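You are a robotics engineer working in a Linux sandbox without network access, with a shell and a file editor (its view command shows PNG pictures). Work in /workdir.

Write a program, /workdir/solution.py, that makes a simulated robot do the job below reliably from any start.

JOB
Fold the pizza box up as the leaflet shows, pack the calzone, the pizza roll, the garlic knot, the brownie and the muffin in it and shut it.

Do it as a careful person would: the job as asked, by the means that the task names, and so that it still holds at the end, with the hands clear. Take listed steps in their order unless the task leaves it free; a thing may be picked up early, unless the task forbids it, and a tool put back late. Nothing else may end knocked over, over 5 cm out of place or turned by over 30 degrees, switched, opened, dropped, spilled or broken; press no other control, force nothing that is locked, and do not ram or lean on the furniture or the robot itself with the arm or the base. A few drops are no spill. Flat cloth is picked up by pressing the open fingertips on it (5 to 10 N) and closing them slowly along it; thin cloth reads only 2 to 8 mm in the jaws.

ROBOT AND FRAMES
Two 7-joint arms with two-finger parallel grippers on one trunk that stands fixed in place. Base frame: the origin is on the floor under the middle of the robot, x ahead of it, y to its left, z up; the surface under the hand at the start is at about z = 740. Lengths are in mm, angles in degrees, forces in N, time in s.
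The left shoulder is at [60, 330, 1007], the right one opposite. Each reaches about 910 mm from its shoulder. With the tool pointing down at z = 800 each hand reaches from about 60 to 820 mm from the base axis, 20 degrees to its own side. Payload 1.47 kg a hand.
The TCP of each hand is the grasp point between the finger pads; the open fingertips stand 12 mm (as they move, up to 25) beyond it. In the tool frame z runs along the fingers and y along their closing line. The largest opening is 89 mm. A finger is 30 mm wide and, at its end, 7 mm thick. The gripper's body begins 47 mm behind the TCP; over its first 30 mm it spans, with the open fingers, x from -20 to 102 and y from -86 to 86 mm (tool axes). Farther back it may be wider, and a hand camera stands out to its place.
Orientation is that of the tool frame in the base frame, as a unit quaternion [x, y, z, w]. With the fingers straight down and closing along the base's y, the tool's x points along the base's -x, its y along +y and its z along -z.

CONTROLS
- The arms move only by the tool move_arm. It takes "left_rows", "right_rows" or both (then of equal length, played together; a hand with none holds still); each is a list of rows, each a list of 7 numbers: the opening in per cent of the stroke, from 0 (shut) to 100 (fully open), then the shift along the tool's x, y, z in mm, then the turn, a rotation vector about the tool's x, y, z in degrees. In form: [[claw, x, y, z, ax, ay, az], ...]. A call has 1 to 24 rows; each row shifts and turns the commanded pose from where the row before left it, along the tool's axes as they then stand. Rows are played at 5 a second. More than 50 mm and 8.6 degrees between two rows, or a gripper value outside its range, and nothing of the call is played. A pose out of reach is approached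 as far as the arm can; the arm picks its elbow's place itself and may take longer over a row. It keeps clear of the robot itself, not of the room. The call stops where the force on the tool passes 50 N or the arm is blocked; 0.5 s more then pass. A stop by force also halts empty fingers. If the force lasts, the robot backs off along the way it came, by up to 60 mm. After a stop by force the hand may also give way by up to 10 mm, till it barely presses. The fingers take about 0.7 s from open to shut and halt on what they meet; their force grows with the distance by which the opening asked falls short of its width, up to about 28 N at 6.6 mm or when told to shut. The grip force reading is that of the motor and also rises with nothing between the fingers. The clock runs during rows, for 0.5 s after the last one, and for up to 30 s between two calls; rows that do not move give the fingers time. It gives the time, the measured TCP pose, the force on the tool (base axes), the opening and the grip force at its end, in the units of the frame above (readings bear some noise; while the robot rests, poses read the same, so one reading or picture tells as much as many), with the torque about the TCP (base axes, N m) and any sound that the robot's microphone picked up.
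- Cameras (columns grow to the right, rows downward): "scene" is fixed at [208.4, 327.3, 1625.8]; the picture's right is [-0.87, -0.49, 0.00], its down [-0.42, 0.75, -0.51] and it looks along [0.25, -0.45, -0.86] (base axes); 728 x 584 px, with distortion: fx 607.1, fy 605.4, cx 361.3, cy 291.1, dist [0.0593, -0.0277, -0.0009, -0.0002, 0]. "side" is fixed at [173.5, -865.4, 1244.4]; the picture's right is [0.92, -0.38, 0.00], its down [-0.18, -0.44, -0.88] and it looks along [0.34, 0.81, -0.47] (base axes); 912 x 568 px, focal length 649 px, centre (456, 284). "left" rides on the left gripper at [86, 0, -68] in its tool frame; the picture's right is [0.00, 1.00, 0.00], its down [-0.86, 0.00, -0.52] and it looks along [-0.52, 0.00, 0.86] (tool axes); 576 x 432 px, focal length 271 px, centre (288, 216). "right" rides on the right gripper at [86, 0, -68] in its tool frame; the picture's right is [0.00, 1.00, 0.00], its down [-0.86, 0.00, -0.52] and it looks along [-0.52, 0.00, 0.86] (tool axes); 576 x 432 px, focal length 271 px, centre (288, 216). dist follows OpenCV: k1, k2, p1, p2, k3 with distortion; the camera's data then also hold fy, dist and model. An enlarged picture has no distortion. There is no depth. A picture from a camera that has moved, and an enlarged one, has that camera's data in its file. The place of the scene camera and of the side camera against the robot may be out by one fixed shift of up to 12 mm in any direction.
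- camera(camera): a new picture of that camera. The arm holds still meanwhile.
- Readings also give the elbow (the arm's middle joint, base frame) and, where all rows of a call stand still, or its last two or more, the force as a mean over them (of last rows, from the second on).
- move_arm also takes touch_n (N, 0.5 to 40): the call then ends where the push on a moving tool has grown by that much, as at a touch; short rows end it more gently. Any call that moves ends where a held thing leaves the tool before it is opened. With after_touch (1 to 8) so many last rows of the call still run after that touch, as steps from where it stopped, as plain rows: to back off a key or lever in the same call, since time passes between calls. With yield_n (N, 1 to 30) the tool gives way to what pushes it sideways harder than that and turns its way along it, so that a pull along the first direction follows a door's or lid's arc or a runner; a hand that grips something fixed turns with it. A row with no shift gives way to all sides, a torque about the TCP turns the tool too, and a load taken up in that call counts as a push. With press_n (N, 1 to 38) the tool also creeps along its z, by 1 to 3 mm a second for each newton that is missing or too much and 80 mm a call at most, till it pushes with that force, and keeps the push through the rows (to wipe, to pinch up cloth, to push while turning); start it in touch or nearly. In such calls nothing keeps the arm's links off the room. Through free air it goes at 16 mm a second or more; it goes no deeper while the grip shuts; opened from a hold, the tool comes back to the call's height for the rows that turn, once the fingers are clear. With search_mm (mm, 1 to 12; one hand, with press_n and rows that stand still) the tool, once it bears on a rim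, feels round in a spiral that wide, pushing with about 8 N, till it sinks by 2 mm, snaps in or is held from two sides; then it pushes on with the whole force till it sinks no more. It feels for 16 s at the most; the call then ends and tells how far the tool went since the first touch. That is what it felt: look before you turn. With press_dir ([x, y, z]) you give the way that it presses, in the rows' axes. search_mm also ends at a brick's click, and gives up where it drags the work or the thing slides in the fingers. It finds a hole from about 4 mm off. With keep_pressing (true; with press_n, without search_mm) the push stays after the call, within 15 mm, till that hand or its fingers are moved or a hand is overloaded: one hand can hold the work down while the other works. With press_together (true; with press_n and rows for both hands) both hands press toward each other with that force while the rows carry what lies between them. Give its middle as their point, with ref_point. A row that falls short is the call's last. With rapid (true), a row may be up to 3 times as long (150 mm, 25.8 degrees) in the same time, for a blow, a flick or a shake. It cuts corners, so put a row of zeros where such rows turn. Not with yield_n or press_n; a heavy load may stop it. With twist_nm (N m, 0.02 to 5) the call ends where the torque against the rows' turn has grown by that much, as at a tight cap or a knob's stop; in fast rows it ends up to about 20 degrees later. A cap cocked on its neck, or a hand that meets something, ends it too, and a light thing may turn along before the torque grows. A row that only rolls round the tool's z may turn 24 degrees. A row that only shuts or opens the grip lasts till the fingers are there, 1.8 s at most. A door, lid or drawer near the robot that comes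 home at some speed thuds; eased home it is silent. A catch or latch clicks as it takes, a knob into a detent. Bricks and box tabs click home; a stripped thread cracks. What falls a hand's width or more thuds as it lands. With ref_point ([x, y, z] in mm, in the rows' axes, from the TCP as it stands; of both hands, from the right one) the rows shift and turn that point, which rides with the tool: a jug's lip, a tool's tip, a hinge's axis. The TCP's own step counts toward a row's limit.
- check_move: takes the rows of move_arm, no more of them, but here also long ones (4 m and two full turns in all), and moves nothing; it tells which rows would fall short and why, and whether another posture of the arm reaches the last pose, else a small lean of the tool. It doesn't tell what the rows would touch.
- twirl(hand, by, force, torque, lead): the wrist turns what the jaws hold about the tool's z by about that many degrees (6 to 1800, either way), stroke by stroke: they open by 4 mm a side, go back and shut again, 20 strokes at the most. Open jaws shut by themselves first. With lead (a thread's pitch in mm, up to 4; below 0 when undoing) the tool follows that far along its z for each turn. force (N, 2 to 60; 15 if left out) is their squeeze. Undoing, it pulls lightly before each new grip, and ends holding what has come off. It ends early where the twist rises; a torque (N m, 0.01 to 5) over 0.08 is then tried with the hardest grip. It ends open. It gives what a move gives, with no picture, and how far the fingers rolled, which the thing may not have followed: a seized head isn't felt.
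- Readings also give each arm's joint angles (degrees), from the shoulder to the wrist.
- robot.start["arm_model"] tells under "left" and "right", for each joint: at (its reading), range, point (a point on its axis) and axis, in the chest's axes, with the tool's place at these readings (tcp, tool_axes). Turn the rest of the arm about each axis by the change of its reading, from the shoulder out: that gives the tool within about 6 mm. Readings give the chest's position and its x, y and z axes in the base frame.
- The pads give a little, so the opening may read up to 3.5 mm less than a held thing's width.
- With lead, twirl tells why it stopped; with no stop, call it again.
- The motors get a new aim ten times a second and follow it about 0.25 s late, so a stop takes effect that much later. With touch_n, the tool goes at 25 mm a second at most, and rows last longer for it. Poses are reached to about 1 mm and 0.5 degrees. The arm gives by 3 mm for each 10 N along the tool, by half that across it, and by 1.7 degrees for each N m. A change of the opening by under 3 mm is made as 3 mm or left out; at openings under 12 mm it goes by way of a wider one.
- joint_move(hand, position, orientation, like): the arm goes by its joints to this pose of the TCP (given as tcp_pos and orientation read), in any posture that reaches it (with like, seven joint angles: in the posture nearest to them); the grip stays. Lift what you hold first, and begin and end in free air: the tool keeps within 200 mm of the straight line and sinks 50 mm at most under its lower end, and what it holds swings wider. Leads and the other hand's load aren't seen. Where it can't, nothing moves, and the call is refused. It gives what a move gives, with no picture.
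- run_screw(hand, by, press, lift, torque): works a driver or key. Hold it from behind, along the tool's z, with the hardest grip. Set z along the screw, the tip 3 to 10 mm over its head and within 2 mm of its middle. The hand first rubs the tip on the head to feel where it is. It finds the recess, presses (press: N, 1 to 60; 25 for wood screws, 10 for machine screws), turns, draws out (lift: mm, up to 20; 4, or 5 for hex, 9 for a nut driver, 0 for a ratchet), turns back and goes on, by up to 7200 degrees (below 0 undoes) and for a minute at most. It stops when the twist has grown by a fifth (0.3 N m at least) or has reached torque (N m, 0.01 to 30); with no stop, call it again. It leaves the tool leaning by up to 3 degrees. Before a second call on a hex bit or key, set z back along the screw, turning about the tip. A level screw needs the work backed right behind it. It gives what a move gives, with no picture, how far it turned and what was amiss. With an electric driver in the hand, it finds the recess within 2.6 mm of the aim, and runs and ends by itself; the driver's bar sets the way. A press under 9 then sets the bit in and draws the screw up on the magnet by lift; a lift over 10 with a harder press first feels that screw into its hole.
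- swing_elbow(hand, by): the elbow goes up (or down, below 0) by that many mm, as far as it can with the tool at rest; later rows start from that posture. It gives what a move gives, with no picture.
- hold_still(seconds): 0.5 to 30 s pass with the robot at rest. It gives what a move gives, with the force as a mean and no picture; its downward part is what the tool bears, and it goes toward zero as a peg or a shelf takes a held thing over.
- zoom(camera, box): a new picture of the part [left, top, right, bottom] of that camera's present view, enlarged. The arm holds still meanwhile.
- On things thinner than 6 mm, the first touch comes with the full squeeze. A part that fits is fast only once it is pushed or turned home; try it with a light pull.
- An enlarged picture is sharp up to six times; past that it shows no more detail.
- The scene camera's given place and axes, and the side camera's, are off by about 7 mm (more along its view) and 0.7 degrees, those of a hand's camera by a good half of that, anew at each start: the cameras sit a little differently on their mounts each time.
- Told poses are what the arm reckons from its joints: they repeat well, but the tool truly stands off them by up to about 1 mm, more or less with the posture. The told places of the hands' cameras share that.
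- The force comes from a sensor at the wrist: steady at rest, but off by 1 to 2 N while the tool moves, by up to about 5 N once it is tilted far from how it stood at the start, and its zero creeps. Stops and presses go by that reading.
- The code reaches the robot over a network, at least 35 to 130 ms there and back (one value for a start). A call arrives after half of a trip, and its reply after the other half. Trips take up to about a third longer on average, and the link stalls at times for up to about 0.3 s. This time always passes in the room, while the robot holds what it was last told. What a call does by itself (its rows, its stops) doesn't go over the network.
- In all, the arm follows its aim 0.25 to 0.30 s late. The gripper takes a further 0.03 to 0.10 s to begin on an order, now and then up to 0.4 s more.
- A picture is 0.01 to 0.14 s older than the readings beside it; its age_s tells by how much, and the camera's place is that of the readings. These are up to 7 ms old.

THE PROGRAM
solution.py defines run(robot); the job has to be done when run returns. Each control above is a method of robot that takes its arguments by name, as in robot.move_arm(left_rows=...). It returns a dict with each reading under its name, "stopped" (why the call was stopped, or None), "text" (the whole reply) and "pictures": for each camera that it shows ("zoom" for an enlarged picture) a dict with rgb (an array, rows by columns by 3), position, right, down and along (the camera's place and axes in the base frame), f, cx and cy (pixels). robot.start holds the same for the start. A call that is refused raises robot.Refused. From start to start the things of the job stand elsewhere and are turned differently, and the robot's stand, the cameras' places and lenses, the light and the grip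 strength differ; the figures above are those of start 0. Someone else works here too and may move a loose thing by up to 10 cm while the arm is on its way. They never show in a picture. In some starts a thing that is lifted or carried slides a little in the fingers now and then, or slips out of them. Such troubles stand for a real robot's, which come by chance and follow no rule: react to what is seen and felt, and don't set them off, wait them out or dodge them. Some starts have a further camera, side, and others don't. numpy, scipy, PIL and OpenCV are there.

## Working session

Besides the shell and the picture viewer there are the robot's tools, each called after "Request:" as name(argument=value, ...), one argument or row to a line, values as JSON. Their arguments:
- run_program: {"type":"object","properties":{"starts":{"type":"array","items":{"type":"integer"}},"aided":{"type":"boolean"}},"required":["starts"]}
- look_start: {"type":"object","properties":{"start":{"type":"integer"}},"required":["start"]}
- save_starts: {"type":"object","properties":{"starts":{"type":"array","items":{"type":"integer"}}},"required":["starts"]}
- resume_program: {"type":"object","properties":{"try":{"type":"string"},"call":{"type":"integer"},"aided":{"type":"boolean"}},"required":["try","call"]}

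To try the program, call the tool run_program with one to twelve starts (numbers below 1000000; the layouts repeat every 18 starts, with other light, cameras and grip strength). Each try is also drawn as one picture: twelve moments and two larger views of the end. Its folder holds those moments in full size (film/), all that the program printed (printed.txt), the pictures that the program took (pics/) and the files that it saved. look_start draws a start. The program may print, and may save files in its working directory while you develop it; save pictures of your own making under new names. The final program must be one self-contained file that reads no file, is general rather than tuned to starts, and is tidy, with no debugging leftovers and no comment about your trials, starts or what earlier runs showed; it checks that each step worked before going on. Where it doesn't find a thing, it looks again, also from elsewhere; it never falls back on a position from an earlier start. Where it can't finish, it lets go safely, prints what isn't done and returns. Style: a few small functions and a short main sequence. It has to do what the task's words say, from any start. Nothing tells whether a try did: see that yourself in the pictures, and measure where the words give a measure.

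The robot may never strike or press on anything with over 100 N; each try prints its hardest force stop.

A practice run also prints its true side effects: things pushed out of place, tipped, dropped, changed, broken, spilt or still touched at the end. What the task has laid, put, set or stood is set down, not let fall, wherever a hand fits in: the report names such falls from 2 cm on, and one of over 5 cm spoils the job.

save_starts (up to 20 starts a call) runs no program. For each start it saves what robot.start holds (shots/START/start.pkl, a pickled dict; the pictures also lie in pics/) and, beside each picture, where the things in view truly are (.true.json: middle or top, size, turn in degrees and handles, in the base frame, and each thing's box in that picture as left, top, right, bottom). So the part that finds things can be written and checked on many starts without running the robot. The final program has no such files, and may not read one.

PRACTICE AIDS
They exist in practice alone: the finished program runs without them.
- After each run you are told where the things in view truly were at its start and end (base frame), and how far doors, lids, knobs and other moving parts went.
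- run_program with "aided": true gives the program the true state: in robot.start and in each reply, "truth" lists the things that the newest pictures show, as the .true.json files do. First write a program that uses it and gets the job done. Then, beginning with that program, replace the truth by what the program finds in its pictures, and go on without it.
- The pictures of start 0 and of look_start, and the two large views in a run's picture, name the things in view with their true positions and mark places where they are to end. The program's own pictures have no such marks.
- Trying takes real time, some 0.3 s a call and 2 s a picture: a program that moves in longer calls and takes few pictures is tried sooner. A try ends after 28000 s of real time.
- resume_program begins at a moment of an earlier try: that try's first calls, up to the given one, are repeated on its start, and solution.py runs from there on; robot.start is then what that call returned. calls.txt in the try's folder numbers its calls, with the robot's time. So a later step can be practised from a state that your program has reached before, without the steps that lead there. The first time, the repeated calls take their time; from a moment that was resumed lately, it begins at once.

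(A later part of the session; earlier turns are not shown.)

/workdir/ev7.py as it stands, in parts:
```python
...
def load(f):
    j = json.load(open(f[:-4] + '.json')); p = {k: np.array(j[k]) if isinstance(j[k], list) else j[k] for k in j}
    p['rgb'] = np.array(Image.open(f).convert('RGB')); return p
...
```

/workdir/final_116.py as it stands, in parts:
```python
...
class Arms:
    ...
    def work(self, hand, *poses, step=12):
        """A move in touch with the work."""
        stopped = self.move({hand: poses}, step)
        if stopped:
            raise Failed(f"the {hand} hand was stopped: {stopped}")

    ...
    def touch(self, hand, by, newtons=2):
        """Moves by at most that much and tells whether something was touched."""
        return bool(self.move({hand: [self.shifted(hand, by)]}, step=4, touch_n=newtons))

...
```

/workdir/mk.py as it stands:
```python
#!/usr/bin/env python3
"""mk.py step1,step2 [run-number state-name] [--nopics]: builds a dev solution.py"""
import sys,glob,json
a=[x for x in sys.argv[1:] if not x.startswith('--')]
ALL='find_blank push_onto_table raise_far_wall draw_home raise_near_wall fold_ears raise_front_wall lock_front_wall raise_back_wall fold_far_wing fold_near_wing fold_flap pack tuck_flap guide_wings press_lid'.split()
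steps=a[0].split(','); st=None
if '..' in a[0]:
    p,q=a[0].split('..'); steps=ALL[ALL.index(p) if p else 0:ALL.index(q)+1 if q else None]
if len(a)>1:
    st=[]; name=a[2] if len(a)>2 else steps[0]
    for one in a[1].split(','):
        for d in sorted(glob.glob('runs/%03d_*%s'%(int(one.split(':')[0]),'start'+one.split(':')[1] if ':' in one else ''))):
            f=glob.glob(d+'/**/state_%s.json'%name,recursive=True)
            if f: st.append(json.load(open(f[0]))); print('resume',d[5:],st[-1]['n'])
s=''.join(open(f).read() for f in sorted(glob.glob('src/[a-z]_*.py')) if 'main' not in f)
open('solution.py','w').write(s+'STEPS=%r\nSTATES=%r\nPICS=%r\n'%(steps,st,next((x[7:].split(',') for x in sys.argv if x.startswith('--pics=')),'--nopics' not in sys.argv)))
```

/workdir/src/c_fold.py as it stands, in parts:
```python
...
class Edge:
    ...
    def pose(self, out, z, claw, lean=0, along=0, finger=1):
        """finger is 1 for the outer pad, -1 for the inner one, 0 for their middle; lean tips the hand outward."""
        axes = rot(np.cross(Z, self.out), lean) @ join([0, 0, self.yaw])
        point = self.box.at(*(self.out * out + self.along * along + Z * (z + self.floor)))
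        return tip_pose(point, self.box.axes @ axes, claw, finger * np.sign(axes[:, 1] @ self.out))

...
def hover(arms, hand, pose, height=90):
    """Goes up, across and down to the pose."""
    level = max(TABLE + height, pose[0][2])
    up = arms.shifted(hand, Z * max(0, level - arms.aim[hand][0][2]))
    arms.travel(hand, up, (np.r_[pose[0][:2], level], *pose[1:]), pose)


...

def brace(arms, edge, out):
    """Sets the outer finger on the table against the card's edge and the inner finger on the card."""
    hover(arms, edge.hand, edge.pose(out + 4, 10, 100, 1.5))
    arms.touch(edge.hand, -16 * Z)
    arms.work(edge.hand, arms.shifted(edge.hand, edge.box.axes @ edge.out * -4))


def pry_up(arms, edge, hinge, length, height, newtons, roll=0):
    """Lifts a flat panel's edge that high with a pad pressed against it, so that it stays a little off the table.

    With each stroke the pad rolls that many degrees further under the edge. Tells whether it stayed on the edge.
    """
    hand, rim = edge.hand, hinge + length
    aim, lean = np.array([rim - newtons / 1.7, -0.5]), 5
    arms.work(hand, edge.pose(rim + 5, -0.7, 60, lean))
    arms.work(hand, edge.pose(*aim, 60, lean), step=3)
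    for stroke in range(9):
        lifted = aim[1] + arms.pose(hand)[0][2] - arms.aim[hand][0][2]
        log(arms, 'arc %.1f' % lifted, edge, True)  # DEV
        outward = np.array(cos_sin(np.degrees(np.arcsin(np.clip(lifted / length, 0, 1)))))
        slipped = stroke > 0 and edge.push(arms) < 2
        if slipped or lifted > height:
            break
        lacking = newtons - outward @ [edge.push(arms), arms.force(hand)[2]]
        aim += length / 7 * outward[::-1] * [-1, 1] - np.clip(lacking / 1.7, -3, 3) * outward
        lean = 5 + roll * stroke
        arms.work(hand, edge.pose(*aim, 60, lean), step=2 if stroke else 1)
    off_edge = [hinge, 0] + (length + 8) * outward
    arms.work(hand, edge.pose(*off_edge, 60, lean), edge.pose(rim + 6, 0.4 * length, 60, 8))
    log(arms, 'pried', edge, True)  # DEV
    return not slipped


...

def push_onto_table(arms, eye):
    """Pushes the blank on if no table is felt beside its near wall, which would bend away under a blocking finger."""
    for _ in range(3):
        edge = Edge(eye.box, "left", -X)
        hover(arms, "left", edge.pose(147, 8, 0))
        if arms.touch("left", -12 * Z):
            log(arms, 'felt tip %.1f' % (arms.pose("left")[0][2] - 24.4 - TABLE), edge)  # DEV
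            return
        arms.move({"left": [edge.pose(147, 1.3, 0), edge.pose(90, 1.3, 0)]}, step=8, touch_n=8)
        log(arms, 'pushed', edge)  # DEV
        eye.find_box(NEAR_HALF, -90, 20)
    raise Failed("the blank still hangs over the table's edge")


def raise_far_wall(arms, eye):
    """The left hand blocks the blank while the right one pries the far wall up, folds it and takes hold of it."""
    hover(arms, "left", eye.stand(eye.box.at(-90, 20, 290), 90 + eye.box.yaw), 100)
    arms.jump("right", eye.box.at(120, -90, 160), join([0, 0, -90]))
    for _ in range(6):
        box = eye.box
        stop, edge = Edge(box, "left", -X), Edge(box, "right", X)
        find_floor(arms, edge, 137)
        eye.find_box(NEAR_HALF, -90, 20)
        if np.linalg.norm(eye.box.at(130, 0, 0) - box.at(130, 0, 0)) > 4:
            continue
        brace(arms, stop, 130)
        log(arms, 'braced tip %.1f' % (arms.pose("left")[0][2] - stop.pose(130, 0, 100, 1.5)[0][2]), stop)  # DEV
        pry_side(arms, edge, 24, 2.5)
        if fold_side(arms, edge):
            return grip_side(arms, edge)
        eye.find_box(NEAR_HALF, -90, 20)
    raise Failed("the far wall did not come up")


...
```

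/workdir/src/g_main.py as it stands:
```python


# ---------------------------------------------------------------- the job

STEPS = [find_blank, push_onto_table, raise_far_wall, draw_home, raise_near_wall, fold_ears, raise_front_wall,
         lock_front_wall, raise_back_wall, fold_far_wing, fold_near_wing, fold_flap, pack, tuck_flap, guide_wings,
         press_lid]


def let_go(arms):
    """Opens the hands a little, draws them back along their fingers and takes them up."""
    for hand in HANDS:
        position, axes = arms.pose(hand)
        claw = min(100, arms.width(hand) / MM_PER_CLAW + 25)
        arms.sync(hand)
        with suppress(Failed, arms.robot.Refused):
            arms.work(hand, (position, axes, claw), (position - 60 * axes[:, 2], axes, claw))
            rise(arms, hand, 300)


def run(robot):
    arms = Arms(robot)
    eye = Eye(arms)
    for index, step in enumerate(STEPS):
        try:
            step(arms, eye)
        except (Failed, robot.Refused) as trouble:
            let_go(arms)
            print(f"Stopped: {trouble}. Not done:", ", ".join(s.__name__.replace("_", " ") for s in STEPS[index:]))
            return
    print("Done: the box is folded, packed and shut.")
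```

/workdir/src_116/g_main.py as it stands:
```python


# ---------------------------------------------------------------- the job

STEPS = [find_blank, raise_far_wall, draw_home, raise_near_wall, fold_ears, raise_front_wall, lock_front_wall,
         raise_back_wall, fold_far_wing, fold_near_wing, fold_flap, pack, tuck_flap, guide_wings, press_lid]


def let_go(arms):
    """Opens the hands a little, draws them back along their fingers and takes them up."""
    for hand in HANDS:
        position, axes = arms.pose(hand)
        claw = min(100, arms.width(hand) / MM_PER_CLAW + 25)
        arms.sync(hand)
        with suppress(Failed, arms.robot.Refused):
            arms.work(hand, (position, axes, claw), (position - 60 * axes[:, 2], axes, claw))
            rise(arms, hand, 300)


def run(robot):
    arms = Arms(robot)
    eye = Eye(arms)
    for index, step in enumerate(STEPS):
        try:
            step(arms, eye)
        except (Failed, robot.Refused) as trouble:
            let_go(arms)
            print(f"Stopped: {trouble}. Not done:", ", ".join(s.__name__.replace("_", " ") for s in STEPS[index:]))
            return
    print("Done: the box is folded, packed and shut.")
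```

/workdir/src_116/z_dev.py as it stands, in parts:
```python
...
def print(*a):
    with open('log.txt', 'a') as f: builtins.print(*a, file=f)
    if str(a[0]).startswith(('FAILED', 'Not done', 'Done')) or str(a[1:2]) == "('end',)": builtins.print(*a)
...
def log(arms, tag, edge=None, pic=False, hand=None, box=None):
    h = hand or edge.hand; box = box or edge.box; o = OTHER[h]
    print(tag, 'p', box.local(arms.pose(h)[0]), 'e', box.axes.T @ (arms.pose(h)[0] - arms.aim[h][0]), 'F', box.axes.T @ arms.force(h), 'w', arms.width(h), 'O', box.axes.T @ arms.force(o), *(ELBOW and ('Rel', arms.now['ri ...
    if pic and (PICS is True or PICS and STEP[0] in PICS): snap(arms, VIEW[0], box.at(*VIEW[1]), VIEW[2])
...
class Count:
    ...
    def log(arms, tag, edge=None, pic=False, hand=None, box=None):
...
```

```bash
cd /workdir && for d in runs/124_*; do echo $d; grep -E "tip|pushed|find |STOP" $d/log.txt | cut -c1-130; done
```

```text
runs/124_start184
pushed p [-108.8   -1.9   27. ] e [0. 0. 0.] F [ 0.5 -0.1  1.2] w 0.0 O [-0.2 -0.4  0.4]
    find [ 378.5 -180.1   -1.3] share 0.55  ('err', array([-1.5, -2.1, -0.3]))
felt tip -0.2 p [-147.3   -0.4   24.2] e [0. 0. 0.] F [ 0.1 -0.1  0.6] w 0.0 O [-0.4 -0.3  0.2]
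    find [ 379.  -179.8   -1.3] share 0.56  ('err', array([-1. , -1.8, -0.3]))
braced tip 0.4 p [-85.9   0.5  13.8] e [-0.3  1.2  0.1] F [-0.1  0.1  0.7] w 88.7 O [-0.1 -0.3  0.5]
    find [ 428.7 -157.4   -5.2] share 0.55  ('err', array([-0.3, -1.4, -0.2]))
runs/124_start202
pushed p [-119.8   -1.3   27.1] e [0. 0. 0.] F [0.8 0.3 2.9] w 0.0 O [-0.1  0.  -0.2]
    find [ 361.4 -177.7    0.5] share 0.25  ('err', array([-0.6, -0.7, -0.5]))
pushed p [-133.2    1.    24.7] e [0. 0. 0.] F [0.  0.1 0.1] w 0.0 O [-0.1  0.1 -0.1]
    find [ 368.  -178.9    0.4] share 0.43  ('err', array([-0. , -0.9,  0.4]))
pushed p [-118.3    0.1   27.3] e [0. 0. 0.] F [ 1.  -0.   2.7] w 0.0 O [-0.2  0.1  0. ]
    find [ 378.4 -180.4   -0.3] share 0.55  ('err', array([-0.6, -1.4, -0.3]))
runs/124_start220
pushed p [-115.8   -1.2   26.6] e [0. 0. 0.] F [0.4 0.9 3. ] w 0.0 O [-0.2 -0.1 -0.2]
    find [ 361.8 -178.2   -0. ] share 0.23  ('err', array([-2.2, -1.2, -0. ]))
pushed p [-133.8    0.9   24.4] e [0. 0. 0.] F [-0.3  0.2 -0.1] w 0.0 O [-0.1  0.1 -0.1]
    find [ 365.5 -178.5   -0.2] share 0.33  ('err', array([-1.5, -0.5, -0.2]))
pushed p [-89.6  -0.   26.4] e [ 0.4 -0.   0.7] F [-0.9  0.5  2.8] w 0.0 O [-0.1 -0.  -0.2]
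    find [ 384.4 -182.4   -2. ] share 0.55  ('err', array([-1.6, -0.4,  0. ]))
runs/124_start231
pushed p [-139.5   -0.2   25.1] e [0. 0. 0.] F [ 0.1 -0.1  0. ] w 0.0 O [ 0.2  0.1 -0.1]
    find [ 364.2 -138.5  -14.7] share 0.45  ('err', array([-0.8, -0.5,  0.3]))
pushed p [-89.9  -0.2  27. ] e [ 0.1 -0.2  1.3] F [-1.3  0.4  3.4] w 0.0 O [-0.1  0.1 -0.1]
    find [ 382.6 -146.8  -15.9] share 0.50  ('err', array([-0.4,  0.2,  0.1]))
felt tip -0.4 p [-146.9   -0.9   24. ] e [0. 0. 0.] F [ 0.3 -0.2  0. ] w 0.0 O [-0.1  0.2 -0.1]
    find [ 382.5 -147.1  -16. ] share 0.50  ('err', array([-0.5, -0.1,  0. ]))
braced tip 0.5 p [-85.6   0.   13.9] e [-0.   0.3  0.2] F [ 0.  -0.5 -0.1] w 88.8 O [0.  0.2 0.2]
    find [ 429.4 -158.    -5.1] share 0.54  ('err', array([-0.6, -1. , -0.1]))
runs/124_start238
pushed p [-103.2   -0.6   28.2] e [0. 0. 0.] F [ 0.8 -0.2  3. ] w 0.0 O [-0.6  0.2 -0.1]
    find [ 376.5 -178.    -0.1] share 0.52  ('err', array([-1.5, -1. , -0.1]))
felt tip -2.8 p [-149.1    0.    21.6] e [0. 0. 0.] F [-0.4 -0.2  0.3] w 0.0 O [-0.   0.4  0.4]
    find [ 377. -178.    0.] share 0.56  ('err', array([-1., -1.,  0.]))
braced tip 1.9 p [-86.9  -0.5  15.3] e [-0.4  0.   0.2] F [-0.4  0.3  1.1] w 88.9 O [-0.3 -0.   0.1]
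    find [ 429.7 -157.2   -4.7] share 0.56  ('err', array([-0.3, -0.2,  0.3]))
```

```bash
cd /workdir; grep -n -A22 "^def raise_far_wall" src_106/c_fold.py; python3 - <<'EOF'
p='src/c_fold.py'; s=open(p).read()
a=s.index('def push_onto_table'); b=s.index('def raise_far_wall')
s=s[:a]+s[b:]
a=s.index('def brace'); b=s.index('def pry_up')
s=s[:a]+'''def brace(arms, edge, out):
    """Sets the outer finger against the card's edge, on the table or past its rim, and the inner finger on the card."""
    hover(arms, edge.hand, edge.pose(out + 4, 8, 100, 5))
    arms.touch(edge.hand, -16 * Z)
    low = arms.aim[edge.hand][0][2] - edge.pose(out + 4, 0, 100, 5)[0][2]
    lean = 1.5 + 0.65 * max(0, -1 - low)
    log(arms, 'low tip %.1f' % low, edge)  # DEV
    arms.work(edge.hand, edge.pose(out, low, 100, 5), edge.pose(out, low, 100, lean), step=2)


'''+s[b:]
s=s.replace('''        log(arms, 'braced tip %.1f' % (arms.pose("left")[0][2] - stop.pose(130, 0, 100, 1.5)[0][2]), stop)  # DEV
''','''        log(arms, 'braced tip', stop)  # DEV
''')
open(p,'w').write(s)
EOF
cp src_116/g_main.py src/g_main.py; sed -i 's/find_blank push_onto_table/find_blank/' mk.py
cat > t.py <<'EOF'
import sys,json,glob,numpy as np,importlib
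from PIL import Image
import final_116 as S
np.set_printoptions(precision=1,suppress=True)
for d,n,true in (('runs/107_start220',None,0),('runs/117_start238','019',(351,-175,1)),('runs/117_start238','039',(330,-176,1)),('runs/117_start238','075',(308,-176,1)),('runs/124_start220',None,0),('runs/124_start202',None,0),('runs/121_start220',None,0)):
    fs=sorted(glob.glob(d+'/pics/*_left.json'))
    if n is None: print(d,[f[-13:-10] for f in fs]); continue
    j=json.load(open('%s/pics/%s_left.json'%(d,n))); j['rgb']=np.array(Image.open('%s/pics/%s_left.png'%(d,n)).convert('RGB'))
    print(list(j))
    break
EOF
python3 t.py
```

```text
115:def raise_far_wall(arms, eye):
116-    """The left hand blocks the blank while the right one pries the far wall up, folds it and takes hold of it."""
117-    hover(arms, "left", eye.stand(eye.box.at(-90, 20, 290), 90 + eye.box.yaw), 100)
118-    arms.jump("right", eye.box.at(120, -90, 160), join([0, 0, -90]))
119-    for _ in range(6):
120-        box = eye.box
121-        stop, edge = Edge(box, "left", -X), Edge(box, "right", X)
122-        find_floor(arms, edge, 137)
123-        eye.find_box(BLANK, -90, 20)
124-        if np.linalg.norm(eye.box.at(130, 0, 0) - box.at(130, 0, 0)) > 4:
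125-            continue
126-        brace(arms, stop, 130)
127-        press_down(arms, "left", 14)
128-        pry_up(arms, edge, 89, 41, 24, 2.5)
129-        if fold_side(arms, edge):
130-            return grip_side(arms, edge)
131-        eye.find_box(NEAR_HALF, -90, 20)
132-    raise Failed("the far wall did not come up")
133-
134-
135-def draw_home(arms, eye):
136-    """Slides the blank by its far wall to where both hands reach all of it."""
137-    home = Box(HOME, HOME_YAW)
runs/107_start220 ['000', '005', '009', '012', '019', '038', '040', '042']
['position', 'right', 'down', 'along', 'f', 'cx', 'cy', 'age_s', 'rgb']
```

```bash
cd /workdir && ls && cat src/c_fold.py && cat mk.py && cat short.sh sm.sh st.sh
```

```text
clear.py
clear2.py
ct.py
ev.py
ev2.py
ev3.py
ev4.py
ev5.py
ev6.py
ev7.py
final.py
final_085.py
final_087.py
final_090.py
final_106.py
final_116.py
final_build.py
grip.py
jp.py
k1.py
k2.py
k3.py
kin.py
leaf.py
leaffit.py
lg.sh
lg2.sh
mk.py
mkset.py
mont.py
old
pics
probe.py
runs
short.sh
shots
sm.sh
solution.py
src
src_045
src_048
src_072
src_079
src_080
src_084
src_086
src_087
src_090
src_106
src_116
st.sh
start0
t.py
t_room.py
tools.py
v
zm.sh


# ---------------------------------------------------------------- folding

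HOME, HOME_YAW = np.array([430.0, -155.0]), -5
SIDE = {"left": -1, "right": 1}
OTHER = {"left": "right", "right": "left"}


class Edge:
    """One hand's fingertip poses at one side of the box, by distance out from the middle, up and along."""

    def __init__(self, box, hand, out, yaw=None):
        self.box, self.hand, self.out, self.floor = box, hand, out, 0.0
        self.yaw = -90 * SIDE[hand] if yaw is None else yaw
        self.along = np.abs(np.cross(Z, out))

    def pose(self, out, z, claw, lean=0, along=0, finger=1):
        """finger is 1 for the outer pad, -1 for the inner one, 0 for their middle; lean tips the hand outward."""
        axes = rot(np.cross(Z, self.out), lean) @ join([0, 0, self.yaw])
        point = self.box.at(*(self.out * out + self.along * along + Z * (z + self.floor)))
        return tip_pose(point, self.box.axes @ axes, claw, finger * np.sign(axes[:, 1] @ self.out))

    def push(self, arms):
        """The force with which the hand pushes inward."""
        return arms.force(self.hand) @ self.box.axes @ self.out


def rise(arms, hand, height=90):
    """Takes the hand straight up until its TCP is that high over the table."""
    arms.travel(hand, arms.shifted(hand, Z * max(0, TABLE + height - arms.aim[hand][0][2])))


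def hover(arms, hand, pose, height=90):
    """Goes up, across and down to the pose."""
    level = max(TABLE + height, pose[0][2])
    up = arms.shifted(hand, Z * max(0, level - arms.aim[hand][0][2]))
    arms.travel(hand, up, (np.r_[pose[0][:2], level], *pose[1:]), pose)


def press_down(arms, hand, newtons):
    """Presses on the card under the fingertips without dragging it."""
    away = np.r_[arms.aim[hand][0][:2] - SHOULDER[hand], 0]
    arms.work(hand, arms.shifted(hand, -newtons * (Z / 2.2 + 0.2 * away / np.linalg.norm(away))), step=4)


def brace(arms, edge, out):
    """Sets the outer finger against the card's edge, on the table or past its rim, and the inner finger on the card."""
    hover(arms, edge.hand, edge.pose(out + 4, 8, 100, 5))
    arms.touch(edge.hand, -16 * Z)
    low = arms.aim[edge.hand][0][2] - edge.pose(out + 4, 0, 100, 5)[0][2]
    lean = 1.5 + 0.65 * max(0, -1 - low)
    log(arms, 'low tip %.1f' % low, edge)  # DEV
    arms.work(edge.hand, edge.pose(out, low, 100, 5), edge.pose(out, low, 100, lean), step=2)


def pry_up(arms, edge, hinge, length, height, newtons, roll=0):
    """Lifts a flat panel's edge that high with a pad pressed against it, so that it stays a little off the table.

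    With each stroke the pad rolls that many degrees further under the edge. Tells whether it stayed on the edge.
    """
    hand, rim = edge.hand, hinge + length
    aim, lean = np.array([rim - newtons / 1.7, -0.5]), 5
    arms.work(hand, edge.pose(rim + 5, -0.7, 60, lean))
    arms.work(hand, edge.pose(*aim, 60, lean), step=3)
    for stroke in range(9):
        lifted = aim[1] + arms.pose(hand)[0][2] - arms.aim[hand][0][2]
        log(arms, 'arc %.1f' % lifted, edge, True)  # DEV
        outward = np.array(cos_sin(np.degrees(np.arcsin(np.clip(lifted / length, 0, 1)))))
        slipped = stroke > 0 and edge.push(arms) < 2
        if slipped or lifted > height:
            break
        lacking = newtons - outward @ [edge.push(arms), arms.force(hand)[2]]
        aim += length / 7 * outward[::-1] * [-1, 1] - np.clip(lacking / 1.7, -3, 3) * outward
        lean = 5 + roll * stroke
        arms.work(hand, edge.pose(*aim, 60, lean), step=2 if stroke else 1)
    off_edge = [hinge, 0] + (length + 8) * outward
    arms.work(hand, edge.pose(*off_edge, 60, lean), edge.pose(rim + 6, 0.4 * length, 60, 8))
    log(arms, 'pried', edge, True)  # DEV
    return not slipped


def pry_side(arms, edge, height, roll):
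    """Pries a side wall up, again if the pad came off early: a wall that lies low wedges against the finger."""
    for _ in range(3):
        press_down(arms, OTHER[edge.hand], 15 - arms.force(OTHER[edge.hand])[2])
        if pry_up(arms, edge, 89, 41, height, 19, roll):
            return


def find_floor(arms, edge, out):
    """Feels for the table with the outer fingertip."""
    edge.floor = 0.0
    hover(arms, edge.hand, edge.pose(out, 8, 60, 5))
    if not arms.touch(edge.hand, -14 * Z):
        raise Failed("the table was not felt")
    edge.floor = arms.aim[edge.hand][0][2] - edge.pose(out, 0, 60, 5)[0][2]


def fold_side(arms, edge):
    """Folds a raised side wall well past upright and holds it there until the crease has set."""
    way = [(136, 1, 60), (122, 1.5, 60), (117, 11, 60), (111, 20, 55), (101, 27, 45), (89, 28, 35),
           (72, 25, 35), (59, 19, 35)]
    while STEPWISE and len(way) > 2:  # DEV
        arms.move({edge.hand: [edge.pose(*way.pop(0), 10)]}, step=6); log(arms, 'fold', edge)  # DEV
        if np.linalg.norm(arms.force(edge.hand)) > 25: break  # DEV
    if arms.move({edge.hand: [edge.pose(*p, 10) for p in way]}, step=6, touch_n=24):
        log(arms, 'jam', edge, True)  # DEV
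        arms.work(edge.hand, arms.shifted(edge.hand, 20 * Z + 15 * edge.box.axes @ edge.out, 60))
        return False
    log(arms, 'over', edge, True)  # DEV
    folded = edge.push(arms) > 2.5
    if folded:
        arms.call("hold_still", seconds=6)
    arms.work(edge.hand, edge.pose(75, 26, 35, 10), edge.pose(105, 26, 35, 5))
    return folded


def grip_side(arms, edge):
    """Takes hold of a standing side wall that is already between the fingers or below them."""
    arms.work(edge.hand, edge.pose(91, 7, 35, finger=0), step=20)
    arms.pinch(edge.hand, "the side wall", edge.pose(89, 7, 0, finger=0))


def find_blank(arms, eye):
    """Parks the right hand and surveys the table with the left one."""
    arms.jump("right", [330, -450, 1000], join([0, 0, -90]))
    eye.survey()


def raise_far_wall(arms, eye):
    """The left hand blocks the blank while the right one pries the far wall up, folds it and takes hold of it."""
    hover(arms, "left", eye.stand(eye.box.at(-90, 20, 290), 90 + eye.box.yaw), 100)
    arms.jump("right", eye.box.at(120, -90, 160), join([0, 0, -90]))
    for _ in range(6):
        box = eye.box
        stop, edge = Edge(box, "left", -X), Edge(box, "right", X)
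        find_floor(arms, edge, 137)
        eye.find_box(NEAR_HALF, -90, 20)
        if np.linalg.norm(eye.box.at(130, 0, 0) - box.at(130, 0, 0)) > 4:
            continue
        brace(arms, stop, 130)
        log(arms, 'braced tip', stop)  # DEV
        pry_side(arms, edge, 24, 2.5)
        if fold_side(arms, edge):
            return grip_side(arms, edge)
        eye.find_box(NEAR_HALF, -90, 20)
    raise Failed("the far wall did not come up")


def draw_home(arms, eye):
    """Slides the blank by its far wall to where both hands reach all of it."""
    home = Box(HOME, HOME_YAW)
    nearer = min(home, eye.box, key=lambda box: box.centre[0])
    hover(arms, "left", eye.stand(nearer.at(-90, 20, 290), 90 + nearer.yaw), 100)
    for _ in range(3):
        position, axes, claw = arms.aim["right"]
        arms.work("right", (home.at(*eye.box.local(position)), home.axes @ eye.box.axes.T @ axes, claw), step=15)
        eye.box = home
        eye.find_box(NEAR_HALF, -90, 20)
        if np.linalg.norm(eye.box.centre - home.centre) < 8:
            return
    raise Failed("the blank did not follow the hand")


def raise_near_wall(arms, eye):
    """The right hand blocks the blank while the left one pries the near wall up and folds it."""
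    for _ in range(6):
        stop, edge = Edge(eye.box, "right", X), Edge(eye.box, "left", -X)
        find_floor(arms, edge, 137)
        arms.work("right", stop.pose(94, 10, 100, 1.5))
        arms.touch("right", -16 * Z)
        arms.work("right", arms.shifted("right", eye.box.axes @ stop.out * -3.5))
        pry_side(arms, edge, 26, 4)
        arms.work("right", stop.pose(94, 10, 100, 1.5), stop.pose(91, 10, 35, finger=0))
        grip_side(arms, stop)
        if fold_side(arms, edge):
            return
        eye.find_box(NEAR_HALF, -90, 20)
    raise Failed("the near wall did not come up")


def fold_ear(arms, edge, end):
    """Sweeps an ear round and squeezes it toward its wall; a back ear for longer, or the back wall would jam on it."""
    def inner(out, along, claw, z=11):
        return edge.pose(out, z, claw, along=end * (along + 15), finger=-1)
    hover(arms, edge.hand, inner(122, 118, 14))
    arms.work(edge.hand, inner(80, 112, 14), inner(63, 99, 14), inner(62, 99, 58), inner(62, 70, 55),
              inner(66, 58, 45), inner(74, 56, 22))
    log(arms, 'ear', edge, True)  # DEV
    if end < 0:
        arms.call("hold_still", seconds=3)
    arms.work(edge.hand, inner(66, 58, 45), inner(60, 70, 55), inner(60, 102, 55))
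    rise(arms, edge.hand)
    log(arms, 'eared', edge, True)  # DEV


def hold_base(arms, box, hand, v, newtons):
    """Presses the base down with the open fingertips, leaning away from the other hand."""
    axes = box.axes @ rot(X, 15 * SIDE[hand]) @ join([0, 0, 90 if hand == "left" else -270])
    hover(arms, hand, tip_pose(box.at(0, v, 15), axes, 100))
    if not arms.touch(hand, -16 * Z):
        raise Failed("the base was not felt")
    press_down(arms, hand, newtons)
    log(arms, 'hold', hand=hand, box=box)  # DEV


def step_aside(arms, box, hand):
    """Takes the hand up and to its own end of the box."""
    rise(arms, hand, 110)
    arms.travel(hand, (box.at(0, -190 * SIDE[hand], 130), *arms.aim[hand][1:]))


def ears_left(eye, end):
    """The sides at which an ear of that end of the box still sticks out over the table."""
    view = eye.look_from(eye.box.at(0, 70, 290), 90 + eye.box.yaw)
    print('   ears', np.round(view.tints(np.array([eye.box.at(u, 120 * end, 28) for u in (94, -94)])) - eye.grey, 2).tolist())  # DEV
    return [out for out in (X, -X) if eye.sees_brown(view, [eye.box.at(94 * out[0], 120 * end, 28)])[0]]


def fold_ears(arms, eye):
    """At each end of the box one hand folds both ears in while the other holds the base down."""
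    arms.work("right", arms.shifted("right", claw=35))
    for hand, end, hold, newtons in (("right", -1, 55, 8), ("left", 1, -45, 14)):
        sides = [X, -X]
        for _ in range(3):
            step_aside(arms, eye.box, hand)
            hold_base(arms, eye.box, OTHER[hand], hold, newtons)
            for out in sides:
                fold_ear(arms, Edge(eye.box, hand, out), end)
            if hand == "right":
                step_aside(arms, eye.box, hand)
            sides = ears_left(eye, end)
            if not sides:
                break
        else:
            raise Failed("an ear stays out")


def on_inner_wall(edge, front, top, inner, claw=0):
    """The grip on the inner wall when the three creases of the front stand at these angles."""
    point = np.array([94, 1.5])
    for length, angle in ((43, front), (7, front + top), (7, front + top + inner)):
        point = point + length * np.array(cos_sin(angle))
    return edge.pose(*point, claw, 90 - angle, finger=0)


def between(edge, inner, outer):
    """The pose with the ends of the two pads at these (out, z) points."""
    span = np.subtract(outer, inner)
    lean = np.degrees(np.arctan2(-span[1], span[0]))
    return edge.pose(*inner, np.hypot(*span) / MM_PER_CLAW, lean, 52, finger=-1)


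def raise_front_wall(arms, eye):
    """Gets a finger under the front panel, stands it up and starts the creases at its top."""
    VIEW[0] = 'left'  # DEV
    edge = Edge(eye.box, "left", Y, 180)
    find_floor(arms, edge, 192)
    press_down(arms, "right", 17)
    held = arms.pose("right")[0]
    pry_up(arms, edge, 94, 89, 42, 14.5)
    edge.box = eye.box = Box(eye.box.centre + arms.pose("right")[0] - held, eye.box.yaw)
    arms.work("left", edge.pose(190, 0.5, 100, 6), edge.pose(178, 1, 100, 6))
    log(arms, 'under', edge, True)  # DEV
    way = [(177, 7, 95, 9), (171, 18, 85, 15), (163, 29, 65, 25), (152, 32, 50, 35), (143, 36, 35, 42),
           (136, 39, 30, 45)]
    arms.work("left", *[edge.pose(*p) for p in way], step=5)
    log(arms, 'up', edge, True)  # DEV
    arms.pinch("left", "the inner wall", on_inner_wall(edge, 44, 1, 0), within=(1.5, 4.5))
    log(arms, 'grip', edge, True)  # DEV
    arms.work("left", on_inner_wall(edge, 28, 24, 6), on_inner_wall(edge, 6, 40, 12))
    log(arms, 'low', edge, True)  # DEV
    offset = np.array([0, 3.0, -8])
    for top, inner in ((42, 16), (35, 25), (27, 45), (22, 65), (20, 80), (18, 97)):
        position, axes, claw = on_inner_wall(edge, 0, top, inner)
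        arms.work("left", (position + edge.box.axes @ offset, axes, claw), step=4)
        offset += np.clip((arms.force("left") @ edge.box.axes - [0, -3, 17]) / 2.5, -5, 5) * [0, 1, 1]
        log(arms, 'turn %s' % offset, edge, inner > 90)  # DEV
    arms.call("hold_still", seconds=5)
    arms.work("left", on_inner_wall(edge, 15, 20, 70), on_inner_wall(edge, 45, 15, 52),
              on_inner_wall(edge, 40, 15, 52, 35))
    log(arms, 'free', edge, True)  # DEV


def roll_inner_wall(arms, edge):
    """Backs the front wall with one finger while the other rolls the inner wall down, and pinches the two."""
    VIEW[0] = 'left'  # DEV
    hover(arms, "left", between(edge, (171, 48), (183, 39)), 115)
    way = [((156, 28), (168, 19)), ((132, 36), (142, 24)), ((112, 52), (124, 28)), ((90, 64), (110, 31)),
           ((80, 66), (106, 31)), ((76, 57), (106, 30))]
    arms.work("left", *[between(edge, *p) for p in way], step=8)
    log(arms, 'roll', edge, True)  # DEV
    for p in (((77, 46), (107, 28)), ((76, 36), (106, 26)), ((78, 27), (105, 22)), ((82, 20), (104, 17))):
        position, axes, claw = between(edge, *p)
        lag = np.clip(arms.aim["left"][0] - arms.pose("left")[0], -10, 10)
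        arms.work("left", (position + lag, axes, claw), step=6)
        log(arms, 'roll', edge, True)  # DEV
    arms.work("left", edge.pose(94, 13, 22, 5, 52, 0), edge.pose(94, 13, 0, 5, 52, 0))
    log(arms, 'pinch', edge, True)  # DEV
    arms.work("left", edge.pose(91, 1, 0, 0, 52, 0), edge.pose(91, 7, 0, 0, 52, 0), step=3)
    log(arms, 'down', edge, True)  # DEV
    return arms.width("left") > 7


def seat_tabs(arms, box):
    """Presses on the wall top with the right hand while the left one eases its pinch."""
    def tips(u, v, z, back=5, near=0):
        return tip_pose(box.at(u, v, z), box.axes @ rot(X, back) @ rot(Y, -near) @ join([0, 0, -90]), 0)
    hover(arms, "right", tip_pose(box.at(0, -120, 80), box.axes @ join([5, 0, -270]), 0))
    arms.travel("right", tips(0, -120, 80), tips(-60, -60, 75), tips(-62, 88, 62, 25, 8))
    clicks = arms.clicks
    heights = iter(np.arange(45, 25, -1.5))
    for claw in (13.5, 0) * 5:
        while arms.force("right")[2] < 23 and (z := next(heights, None)):
            arms.move({"right": [tips(-62, 88, z, 25, 8)]}, 4)
            log(arms, 'seat', hand="right", box=box, pic=False)  # DEV
        arms.move({"left": [arms.shifted("left", claw=claw)] * 3})
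        log(arms, 'ease', hand="right", box=box, pic=True)  # DEV
        if arms.clicks > clicks:
            break
    arms.move({"left": [arms.shifted("left", claw=30)]})
    log(arms, 'open', hand="right", box=box, pic=True)  # DEV
    arms.travel("right", tips(-62, 88, 62, 25, 8), tips(-60, -60, 75), tips(0, -170, 100))


def lock_front_wall(arms, eye):
    """Rolls the inner wall over the ears until its tabs are heard to click into the base."""
    clicks = arms.clicks
    for _ in range(3):
        if roll_inner_wall(arms, Edge(eye.box, "left", Y, 180)):
            seat_tabs(arms, eye.box)
        if arms.clicks > clicks:
            return
        arms.work("left", arms.shifted("left", claw=70))
        rise(arms, "left", 130)
        hold_base(arms, eye.box, "right", -45, 14)
    raise Failed("the tabs did not click into their slots")
#!/usr/bin/env python3
"""mk.py step1,step2 [run-number state-name] [--nopics]: builds a dev solution.py"""
import sys,glob,json
a=[x for x in sys.argv[1:] if not x.startswith('--')]
ALL='find_blank raise_far_wall draw_home raise_near_wall fold_ears raise_front_wall lock_front_wall raise_back_wall fold_far_wing fold_near_wing fold_flap pack tuck_flap guide_wings press_lid'.split()
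steps=a[0].split(','); st=None
if '..' in a[0]:
    p,q=a[0].split('..'); steps=ALL[ALL.index(p) if p else 0:ALL.index(q)+1 if q else None]
if len(a)>1:
    st=[]; name=a[2] if len(a)>2 else steps[0]
    for one in a[1].split(','):
        for d in sorted(glob.glob('runs/%03d_*%s'%(int(one.split(':')[0]),'start'+one.split(':')[1] if ':' in one else ''))):
            f=glob.glob(d+'/**/state_%s.json'%name,recursive=True)
            if f: st.append(json.load(open(f[0]))); print('resume',d[5:],st[-1]['n'])
s=''.join(open(f).read() for f in sorted(glob.glob('src/[a-z]_*.py')) if 'main' not in f)
open('solution.py','w').write(s+'STEPS=%r\nSTATES=%r\nPICS=%r\n'%(steps,st,next((x[7:].split(',') for x in sys.argv if x.startswith('--pics=')),'--nopics' not in sys.argv)))
#!/bin/bash
# short.sh run : side wall summary
for d in runs/$(printf %03d $1)_*; do echo -n "${d##*start}: "; python3 - $d/log.txt <<'P'
import sys,re
L=open(sys.argv[1]).read().split('\n'); out=[]
F=lambda l: [round(float(x)) for x in re.search(r' F \[([^\]]*)\]',l)[1].split()]
for i,l in enumerate(L):
    if l.startswith('== '): 
        if 'fold_ears' in l: break
        out.append('|')
    if l.startswith('pried'):
        a=next(x for x in L[i::-1] if x.startswith('arc')); out.append('pry%d%s'%(round(float(a.split()[1])),'' if abs(F(a)[0])>=2 else 'x'))
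    if l.startswith('fold'): out.append(str(abs(F(l)[0])))
    if l.startswith(('jam','over')): out.append(l[:4].strip()+str(abs(F(l)[0])))
    if l.startswith(('FAILED','SHORT','   settle')): out.append(l[:40])
print(' '.join(out))
P
done
#!/bin/bash
# sm.sh run: one-screen summary
for d in runs/$(printf %03d $1)_*; do echo "## $d: $(grep '^==' $d/log.txt | tail -1)"; grep -E "FAILED|REACH|SHORT|refused|rejump|Not done" $d/log.txt | cut -c1-170 | head -${2:-8}; grep STOPPED $d/log.txt | grep -v "left the tool" | cut -c1-150 | head -4;  grep after $d/log.txt | tail -1 | sed 's/\.0//g; s/  */ /g' | cut -c1-170; done
#!/bin/bash
# st.sh run step [starts...]: short log of one step
r=$1; st=$2; shift; shift
for d in runs/$(printf %03d $r)_*; do [ -n "$1" ] && [[ ! " $* " =~ " ${d##*start} " ]] && continue; echo "## $d"; sed -n "/== $st/,/ after /p" $d/log.txt | python3 -c "
import sys,re
t=sys.stdin.read()
t=re.sub(r'\n     \(',' (',t); t=re.sub(r'(-?\d+\.\d*)',lambda m:str(round(float(m[1]))),t); t=re.sub(r' +',' ',t).replace('[ ','[').replace(' ]',']')
t=re.sub(r' [lr]be=\d+','',t); t=re.sub(r'STOPPED.*left the tool.*','(left tool)',t); t=re.sub(r'\n +bw~-?0 lid -?0','',t)
if '$BOX'=='': t=re.sub(r'(?<!after) \(\[\d+, -?\d+, \d+\], -?\d+, \d+\)','',t)
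print('\n'.join(l[:150] for l in t.rstrip().split('\n')[1:]))"; done
```

```bash
cd /workdir && diff -r src_116 src; cat src/d_lid.py src/g_main.py
```

```text
diff -r src_116/c_fold.py src/c_fold.py
48,49c48,49
<     """Sets the outer finger on the table against the card's edge and the inner finger on the card."""
<     hover(arms, edge.hand, edge.pose(out + 4, 10, 100, 1.5))
---
>     """Sets the outer finger against the card's edge, on the table or past its rim, and the inner finger on the card."""
>     hover(arms, edge.hand, edge.pose(out + 4, 8, 100, 5))
51c51,54
<     arms.work(edge.hand, arms.shifted(edge.hand, edge.box.axes @ edge.out * -4))
---
>     low = arms.aim[edge.hand][0][2] - edge.pose(out + 4, 0, 100, 5)[0][2]
>     lean = 1.5 + 0.65 * max(0, -1 - low)
>     log(arms, 'low tip %.1f' % low, edge)  # DEV
>     arms.work(edge.hand, edge.pose(out, low, 100, 5), edge.pose(out, low, 100, lean), step=2)
139a143
>         log(arms, 'braced tip', stop)  # DEV
diff -r src_116/d_lid.py src/d_lid.py
151c151,153
<     arms.jump("right", *lid.astride((250, -25), (250, 55))[:2])
---
>     rise(arms, "right", 420)
>     arms.jump("right", *lid.astride((290, -25), (290, 55))[:2])
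>     log(arms, 'jumped %s' % arms.now["right_joint angles"], hand='right', box=box, pic=True)  # DEV


# ---------------------------------------------------------------- the lid

FOR_FAR_WING, FOR_NEAR_WING, FOR_SHUTTING = Box((400, -95), -5), Box((440, -105), 16), Box((415, -75), -3)
REST = 38


class Lid:
    """The lid's frame for given angles of the back wall and of the lid: u, along the lid, into its inner face."""

    def __init__(self, box, back, lid=0):
        cos, sin = cos_sin(back)
        self.hinge = box.at(0, -94 - 43 * cos, 1.5 + 43 * sin)
        self.axes = box.axes @ rot(X, -back - lid) @ np.diag([1, -1, 1])

    def at(self, u, along, inward):
        return self.hinge + self.axes @ [u, along, inward]

    def pose(self, point, approach, closing, claw):
        """A pose from vectors in the lid's frame; the fingers point along approach, tool y along closing."""
        z, y = self.axes @ approach, self.axes @ closing
        return tip_pose(self.at(*point), np.column_stack([np.cross(y, z), y, z]), claw)

    def on_wing(self, side, angle, claw=0, back=0):
        """The grip on the front end of a wing folded by that angle, or that much short of it."""
        cos, sin = cos_sin(angle)
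        out, normal = np.array([side * cos, 0, sin]), np.array([-side * sin, 0, cos])
        approach = -0.94 * Y - 0.342 * out
        return self.pose(side * 84.5 * X + 142 * Y + 21 * out - back * approach, approach, -normal, claw)

    def lifting(self, firmness=1):
        """The grip on the flat far wing, drawn out and tipped back so that the back wall bends and not the hinge."""
        position, axes, claw = self.on_wing(1, 0, back=4 * firmness)
        return tip_pose(position + 24.4 * axes[:, 2], rot(self.axes[:, 0], 7 * firmness) @ axes, claw)

    def on_flap(self, angle, claw=0, back=0):
        cos, sin = cos_sin(angle)
        out = np.array([0, cos, sin])
        return self.pose(178 * Y + (15 + back) * out, -out, np.array([0, sin, -cos]), claw)

    def on_end(self, along):
        """The firm grip on the lid's front end with the flap folded onto it."""
        return self.pose((0, along, 3.5), -Y, -Z, 0)

    def astride(self, outer, inner):
        """The pose over the lid's front end with the ends of the two pads at these (along, inward) points."""
        span = np.r_[0, np.subtract(inner, outer)]
        opening = np.linalg.norm(span)
        closing = -span / opening
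        return self.pose(np.r_[0, outer] + span / 2, np.cross(closing, X), closing, opening / MM_PER_CLAW)


def on_front(box, claw=0, z=9):
    return Edge(box, "left", Y, 180).pose(90.5, z, claw, finger=0)


def take_front_wall(arms, eye):
    """Looks for the box and pinches its front wall with the left hand."""
    for _ in range(3):
        eye.find_box(RIM, -20, 10, 180)
        hover(arms, "left", on_front(eye.box, 30, 55), 80)
        if not arms.touch("left", -46 * Z, 8):
            arms.work("left", on_front(eye.box))
            if 7 < arms.width("left") < 12:
                return
            arms.work("left", on_front(eye.box, 30))
    raise Failed("the left hand has no hold of the front wall")


def raise_back_wall(arms, eye):
    """Tips the box up so that the right hand gets round the lid's far wing, and swings the lid upright by it."""
    VIEW[0] = 'right'  # DEV
    take_front_wall(arms, eye)
    box = eye.box = FOR_FAR_WING
    tipped = [Box(box.centre, box.yaw, tilt) for tilt in (25, 17, 8, 0)]
    lid = Lid(tipped[0], -2.2, -1.4)
    hover(arms, "right", lid.on_wing(1, 0, 50, 70), 220)
    arms.work("left", on_front(box), on_front(tipped[0]), step=15)
    log(arms, 'tilted', hand='left', box=box, pic=True)  # DEV
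    arms.work("right", lid.on_wing(1, 0, 50), step=20)
    arms.pinch("right", "the far wing", lid.on_wing(1, 0))
    log(arms, 'grip', hand='right', box=box, pic=True)  # DEV
    arms.move({"left": [on_front(b) for b in tipped[1:]],
               "right": [Lid(b, a).lifting(a / 32) for b, a in zip(tipped[1:], (8, 20, 32))]}, 15)
    log(arms, 'flat', hand='right', box=box, pic=True)  # DEV
    arms.pinch("right", "the far wing", *[Lid(box, a).lifting() for a in (42, 52, 61, 70, 79, 88)])
    log(arms, 'up', hand='right', box=box, pic=True)  # DEV


def fold_wing(arms, box, side, back):
    """Folds the held wing past square, waits for the crease to set and lets go with the lid at rest."""
    lid = Lid(box, back)
    arms.pinch("right", "the wing", *[lid.on_wing(side, a) for a in range(15, 106, 15)])
    log(arms, 'rolled', hand='right', box=box, pic=True)  # DEV
    arms.call("hold_still", seconds=6)
    log(arms, 'held', hand='right', box=box, pic=True)  # DEV
    arms.work("right", *[Lid(box, b).on_wing(side, a) for a, b in np.linspace((105, back), (60, REST), 5)[1:]], step=20)
    log(arms, 'back', hand='right', box=box, pic=True)  # DEV
    lid = Lid(box, REST)
    arms.work("right", lid.on_wing(side, 60, 25))
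    arms.work("right", lid.on_wing(side, 60, 25, 80), step=25)
    log(arms, 'free', hand='right', box=box, pic=True)  # DEV


def fold_far_wing(arms, eye):
    fold_wing(arms, eye.box, 1, 88)


def fold_near_wing(arms, eye):
    """Turns the box so that the right hand reaches the near wing, and folds that."""
    VIEW[0] = 'right'  # DEV
    box = eye.box = FOR_NEAR_WING
    lid = Lid(box, REST)
    arms.move({"left": [on_front(box)], "right": [lid.on_wing(-1, 0, 80, 90)]})
    arms.travel("right", lid.on_wing(-1, 0, 80, 90))
    log(arms, 'before', hand='right', box=box, pic=True)  # DEV
    arms.work("right", lid.on_wing(-1, 0, 80), step=25)
    arms.pinch("right", "the near wing", lid.on_wing(-1, 0))
    log(arms, 'grip', hand='right', box=box, pic=True)  # DEV
    arms.work("right", *[Lid(box, a).on_wing(-1, 0) for a in (48, 58, 68)], step=20)
    fold_wing(arms, box, -1, 68)


def fold_flap(arms, eye):
    """Folds the flap at the front end of the lid past square."""
    VIEW[0] = 'right'  # DEV
    box = eye.box
    lid = Lid(box, REST)
    arms.travel("right", lid.on_flap(0, 80, 70))
    log(arms, 'before', hand='right', box=box, pic=True)  # DEV
    arms.work("right", lid.on_flap(0, 80), step=25)
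    arms.pinch("right", "the flap", lid.on_flap(0))
    log(arms, 'grip', hand='right', box=box, pic=True)  # DEV
    arms.pinch("right", "the flap", *[Lid(box, b).on_flap(a) for a, b in np.linspace((0, REST), (120, 15), 9)[1:]])
    log(arms, 'bent', hand='right', box=box, pic=True)  # DEV
    arms.call("hold_still", seconds=4)
    arms.work("right", *[Lid(box, b).on_flap(a) for a, b in np.linspace((120, 15), (68, REST), 4)[1:]], step=20)
    arms.work("right", lid.on_flap(68, 30))
    arms.work("right", lid.on_flap(68, 30, 50), step=25)
    log(arms, 'free', hand='right', box=box, pic=True)  # DEV


def tuck_flap(arms, eye):
    """Backs the lid with one finger while the other folds the flap right over, and starts the lid's hinge."""
    VIEW[0] = 'side'; VIEW[1] = (0, -100, 100); VIEW[2] = 500  # DEV
    take_front_wall(arms, eye)
    box = eye.box = FOR_SHUTTING
    arms.work("left", on_front(box))
    lid = Lid(box, 27)
    rise(arms, "right", 420)
    arms.jump("right", *lid.astride((290, -25), (290, 55))[:2])
    log(arms, 'jumped %s' % arms.now["right_joint angles"], hand='right', box=box, pic=True)  # DEV
    arms.travel("right", lid.astride((235, -25), (235, 55)))
    arms.work("right", lid.astride((160, -25), (160, 55)), step=20)
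    log(arms, 'astride', hand='right', box=box, pic=True)  # DEV
    arms.work("right", *[Lid(box, back).astride((160, -1.5), (160, 68)) for back in (30, 40, 48)], step=20)
    lid = Lid(box, 48)
    way = [(166, (205, 55)), (168, (199, 25)), (166, (180, 27)), (160, (164, 22)), (150, (150, 14)), (143, (143, 10.5))]
    arms.work("right", *[lid.astride((along, -1.5), inner) for along, inner in way[:2]], step=10)
    arms.work("right", *[lid.astride((along, -1.5), inner) for along, inner in way[2:]], step=6)
    arms.pinch("right", "the lid", lid.on_end(143), within=(5, 16))
    log(arms, 'tuck', hand='right', box=box, pic=True)  # DEV
    arms.work("right", *[Lid(box, back).on_end(143) for back in range(58, 89, 10)], step=20)
    log(arms, 'upright', hand='right', box=box, pic=True)  # DEV
    arms.swing_elbow("right", 1120)
    arms.work("left", on_front(box, 30))
    hover(arms, "left", (box.at(-140, 250, 150), *arms.aim["left"][1:]))
    arms.pinch("right", "the lid", *[Lid(box, 88, a).on_end(146) for a in range(10, 41, 10)], step=15, within=(5, 16))
    log(arms, 'hinge', hand='right', box=box, pic=True)  # DEV
    arms.call("hold_still", seconds=6)


# ---------------------------------------------------------------- the job

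STEPS = [find_blank, raise_far_wall, draw_home, raise_near_wall, fold_ears, raise_front_wall, lock_front_wall,
         raise_back_wall, fold_far_wing, fold_near_wing, fold_flap, pack, tuck_flap, guide_wings, press_lid]


def let_go(arms):
    """Opens the hands a little, draws them back along their fingers and takes them up."""
    for hand in HANDS:
        position, axes = arms.pose(hand)
        claw = min(100, arms.width(hand) / MM_PER_CLAW + 25)
        arms.sync(hand)
        with suppress(Failed, arms.robot.Refused):
            arms.work(hand, (position, axes, claw), (position - 60 * axes[:, 2], axes, claw))
            rise(arms, hand, 300)


def run(robot):
    arms = Arms(robot)
    eye = Eye(arms)
    for index, step in enumerate(STEPS):
        try:
            step(arms, eye)
        except (Failed, robot.Refused) as trouble:
            let_go(arms)
            print(f"Stopped: {trouble}. Not done:", ", ".join(s.__name__.replace("_", " ") for s in STEPS[index:]))
            return
    print("Done: the box is folded, packed and shut.")
```

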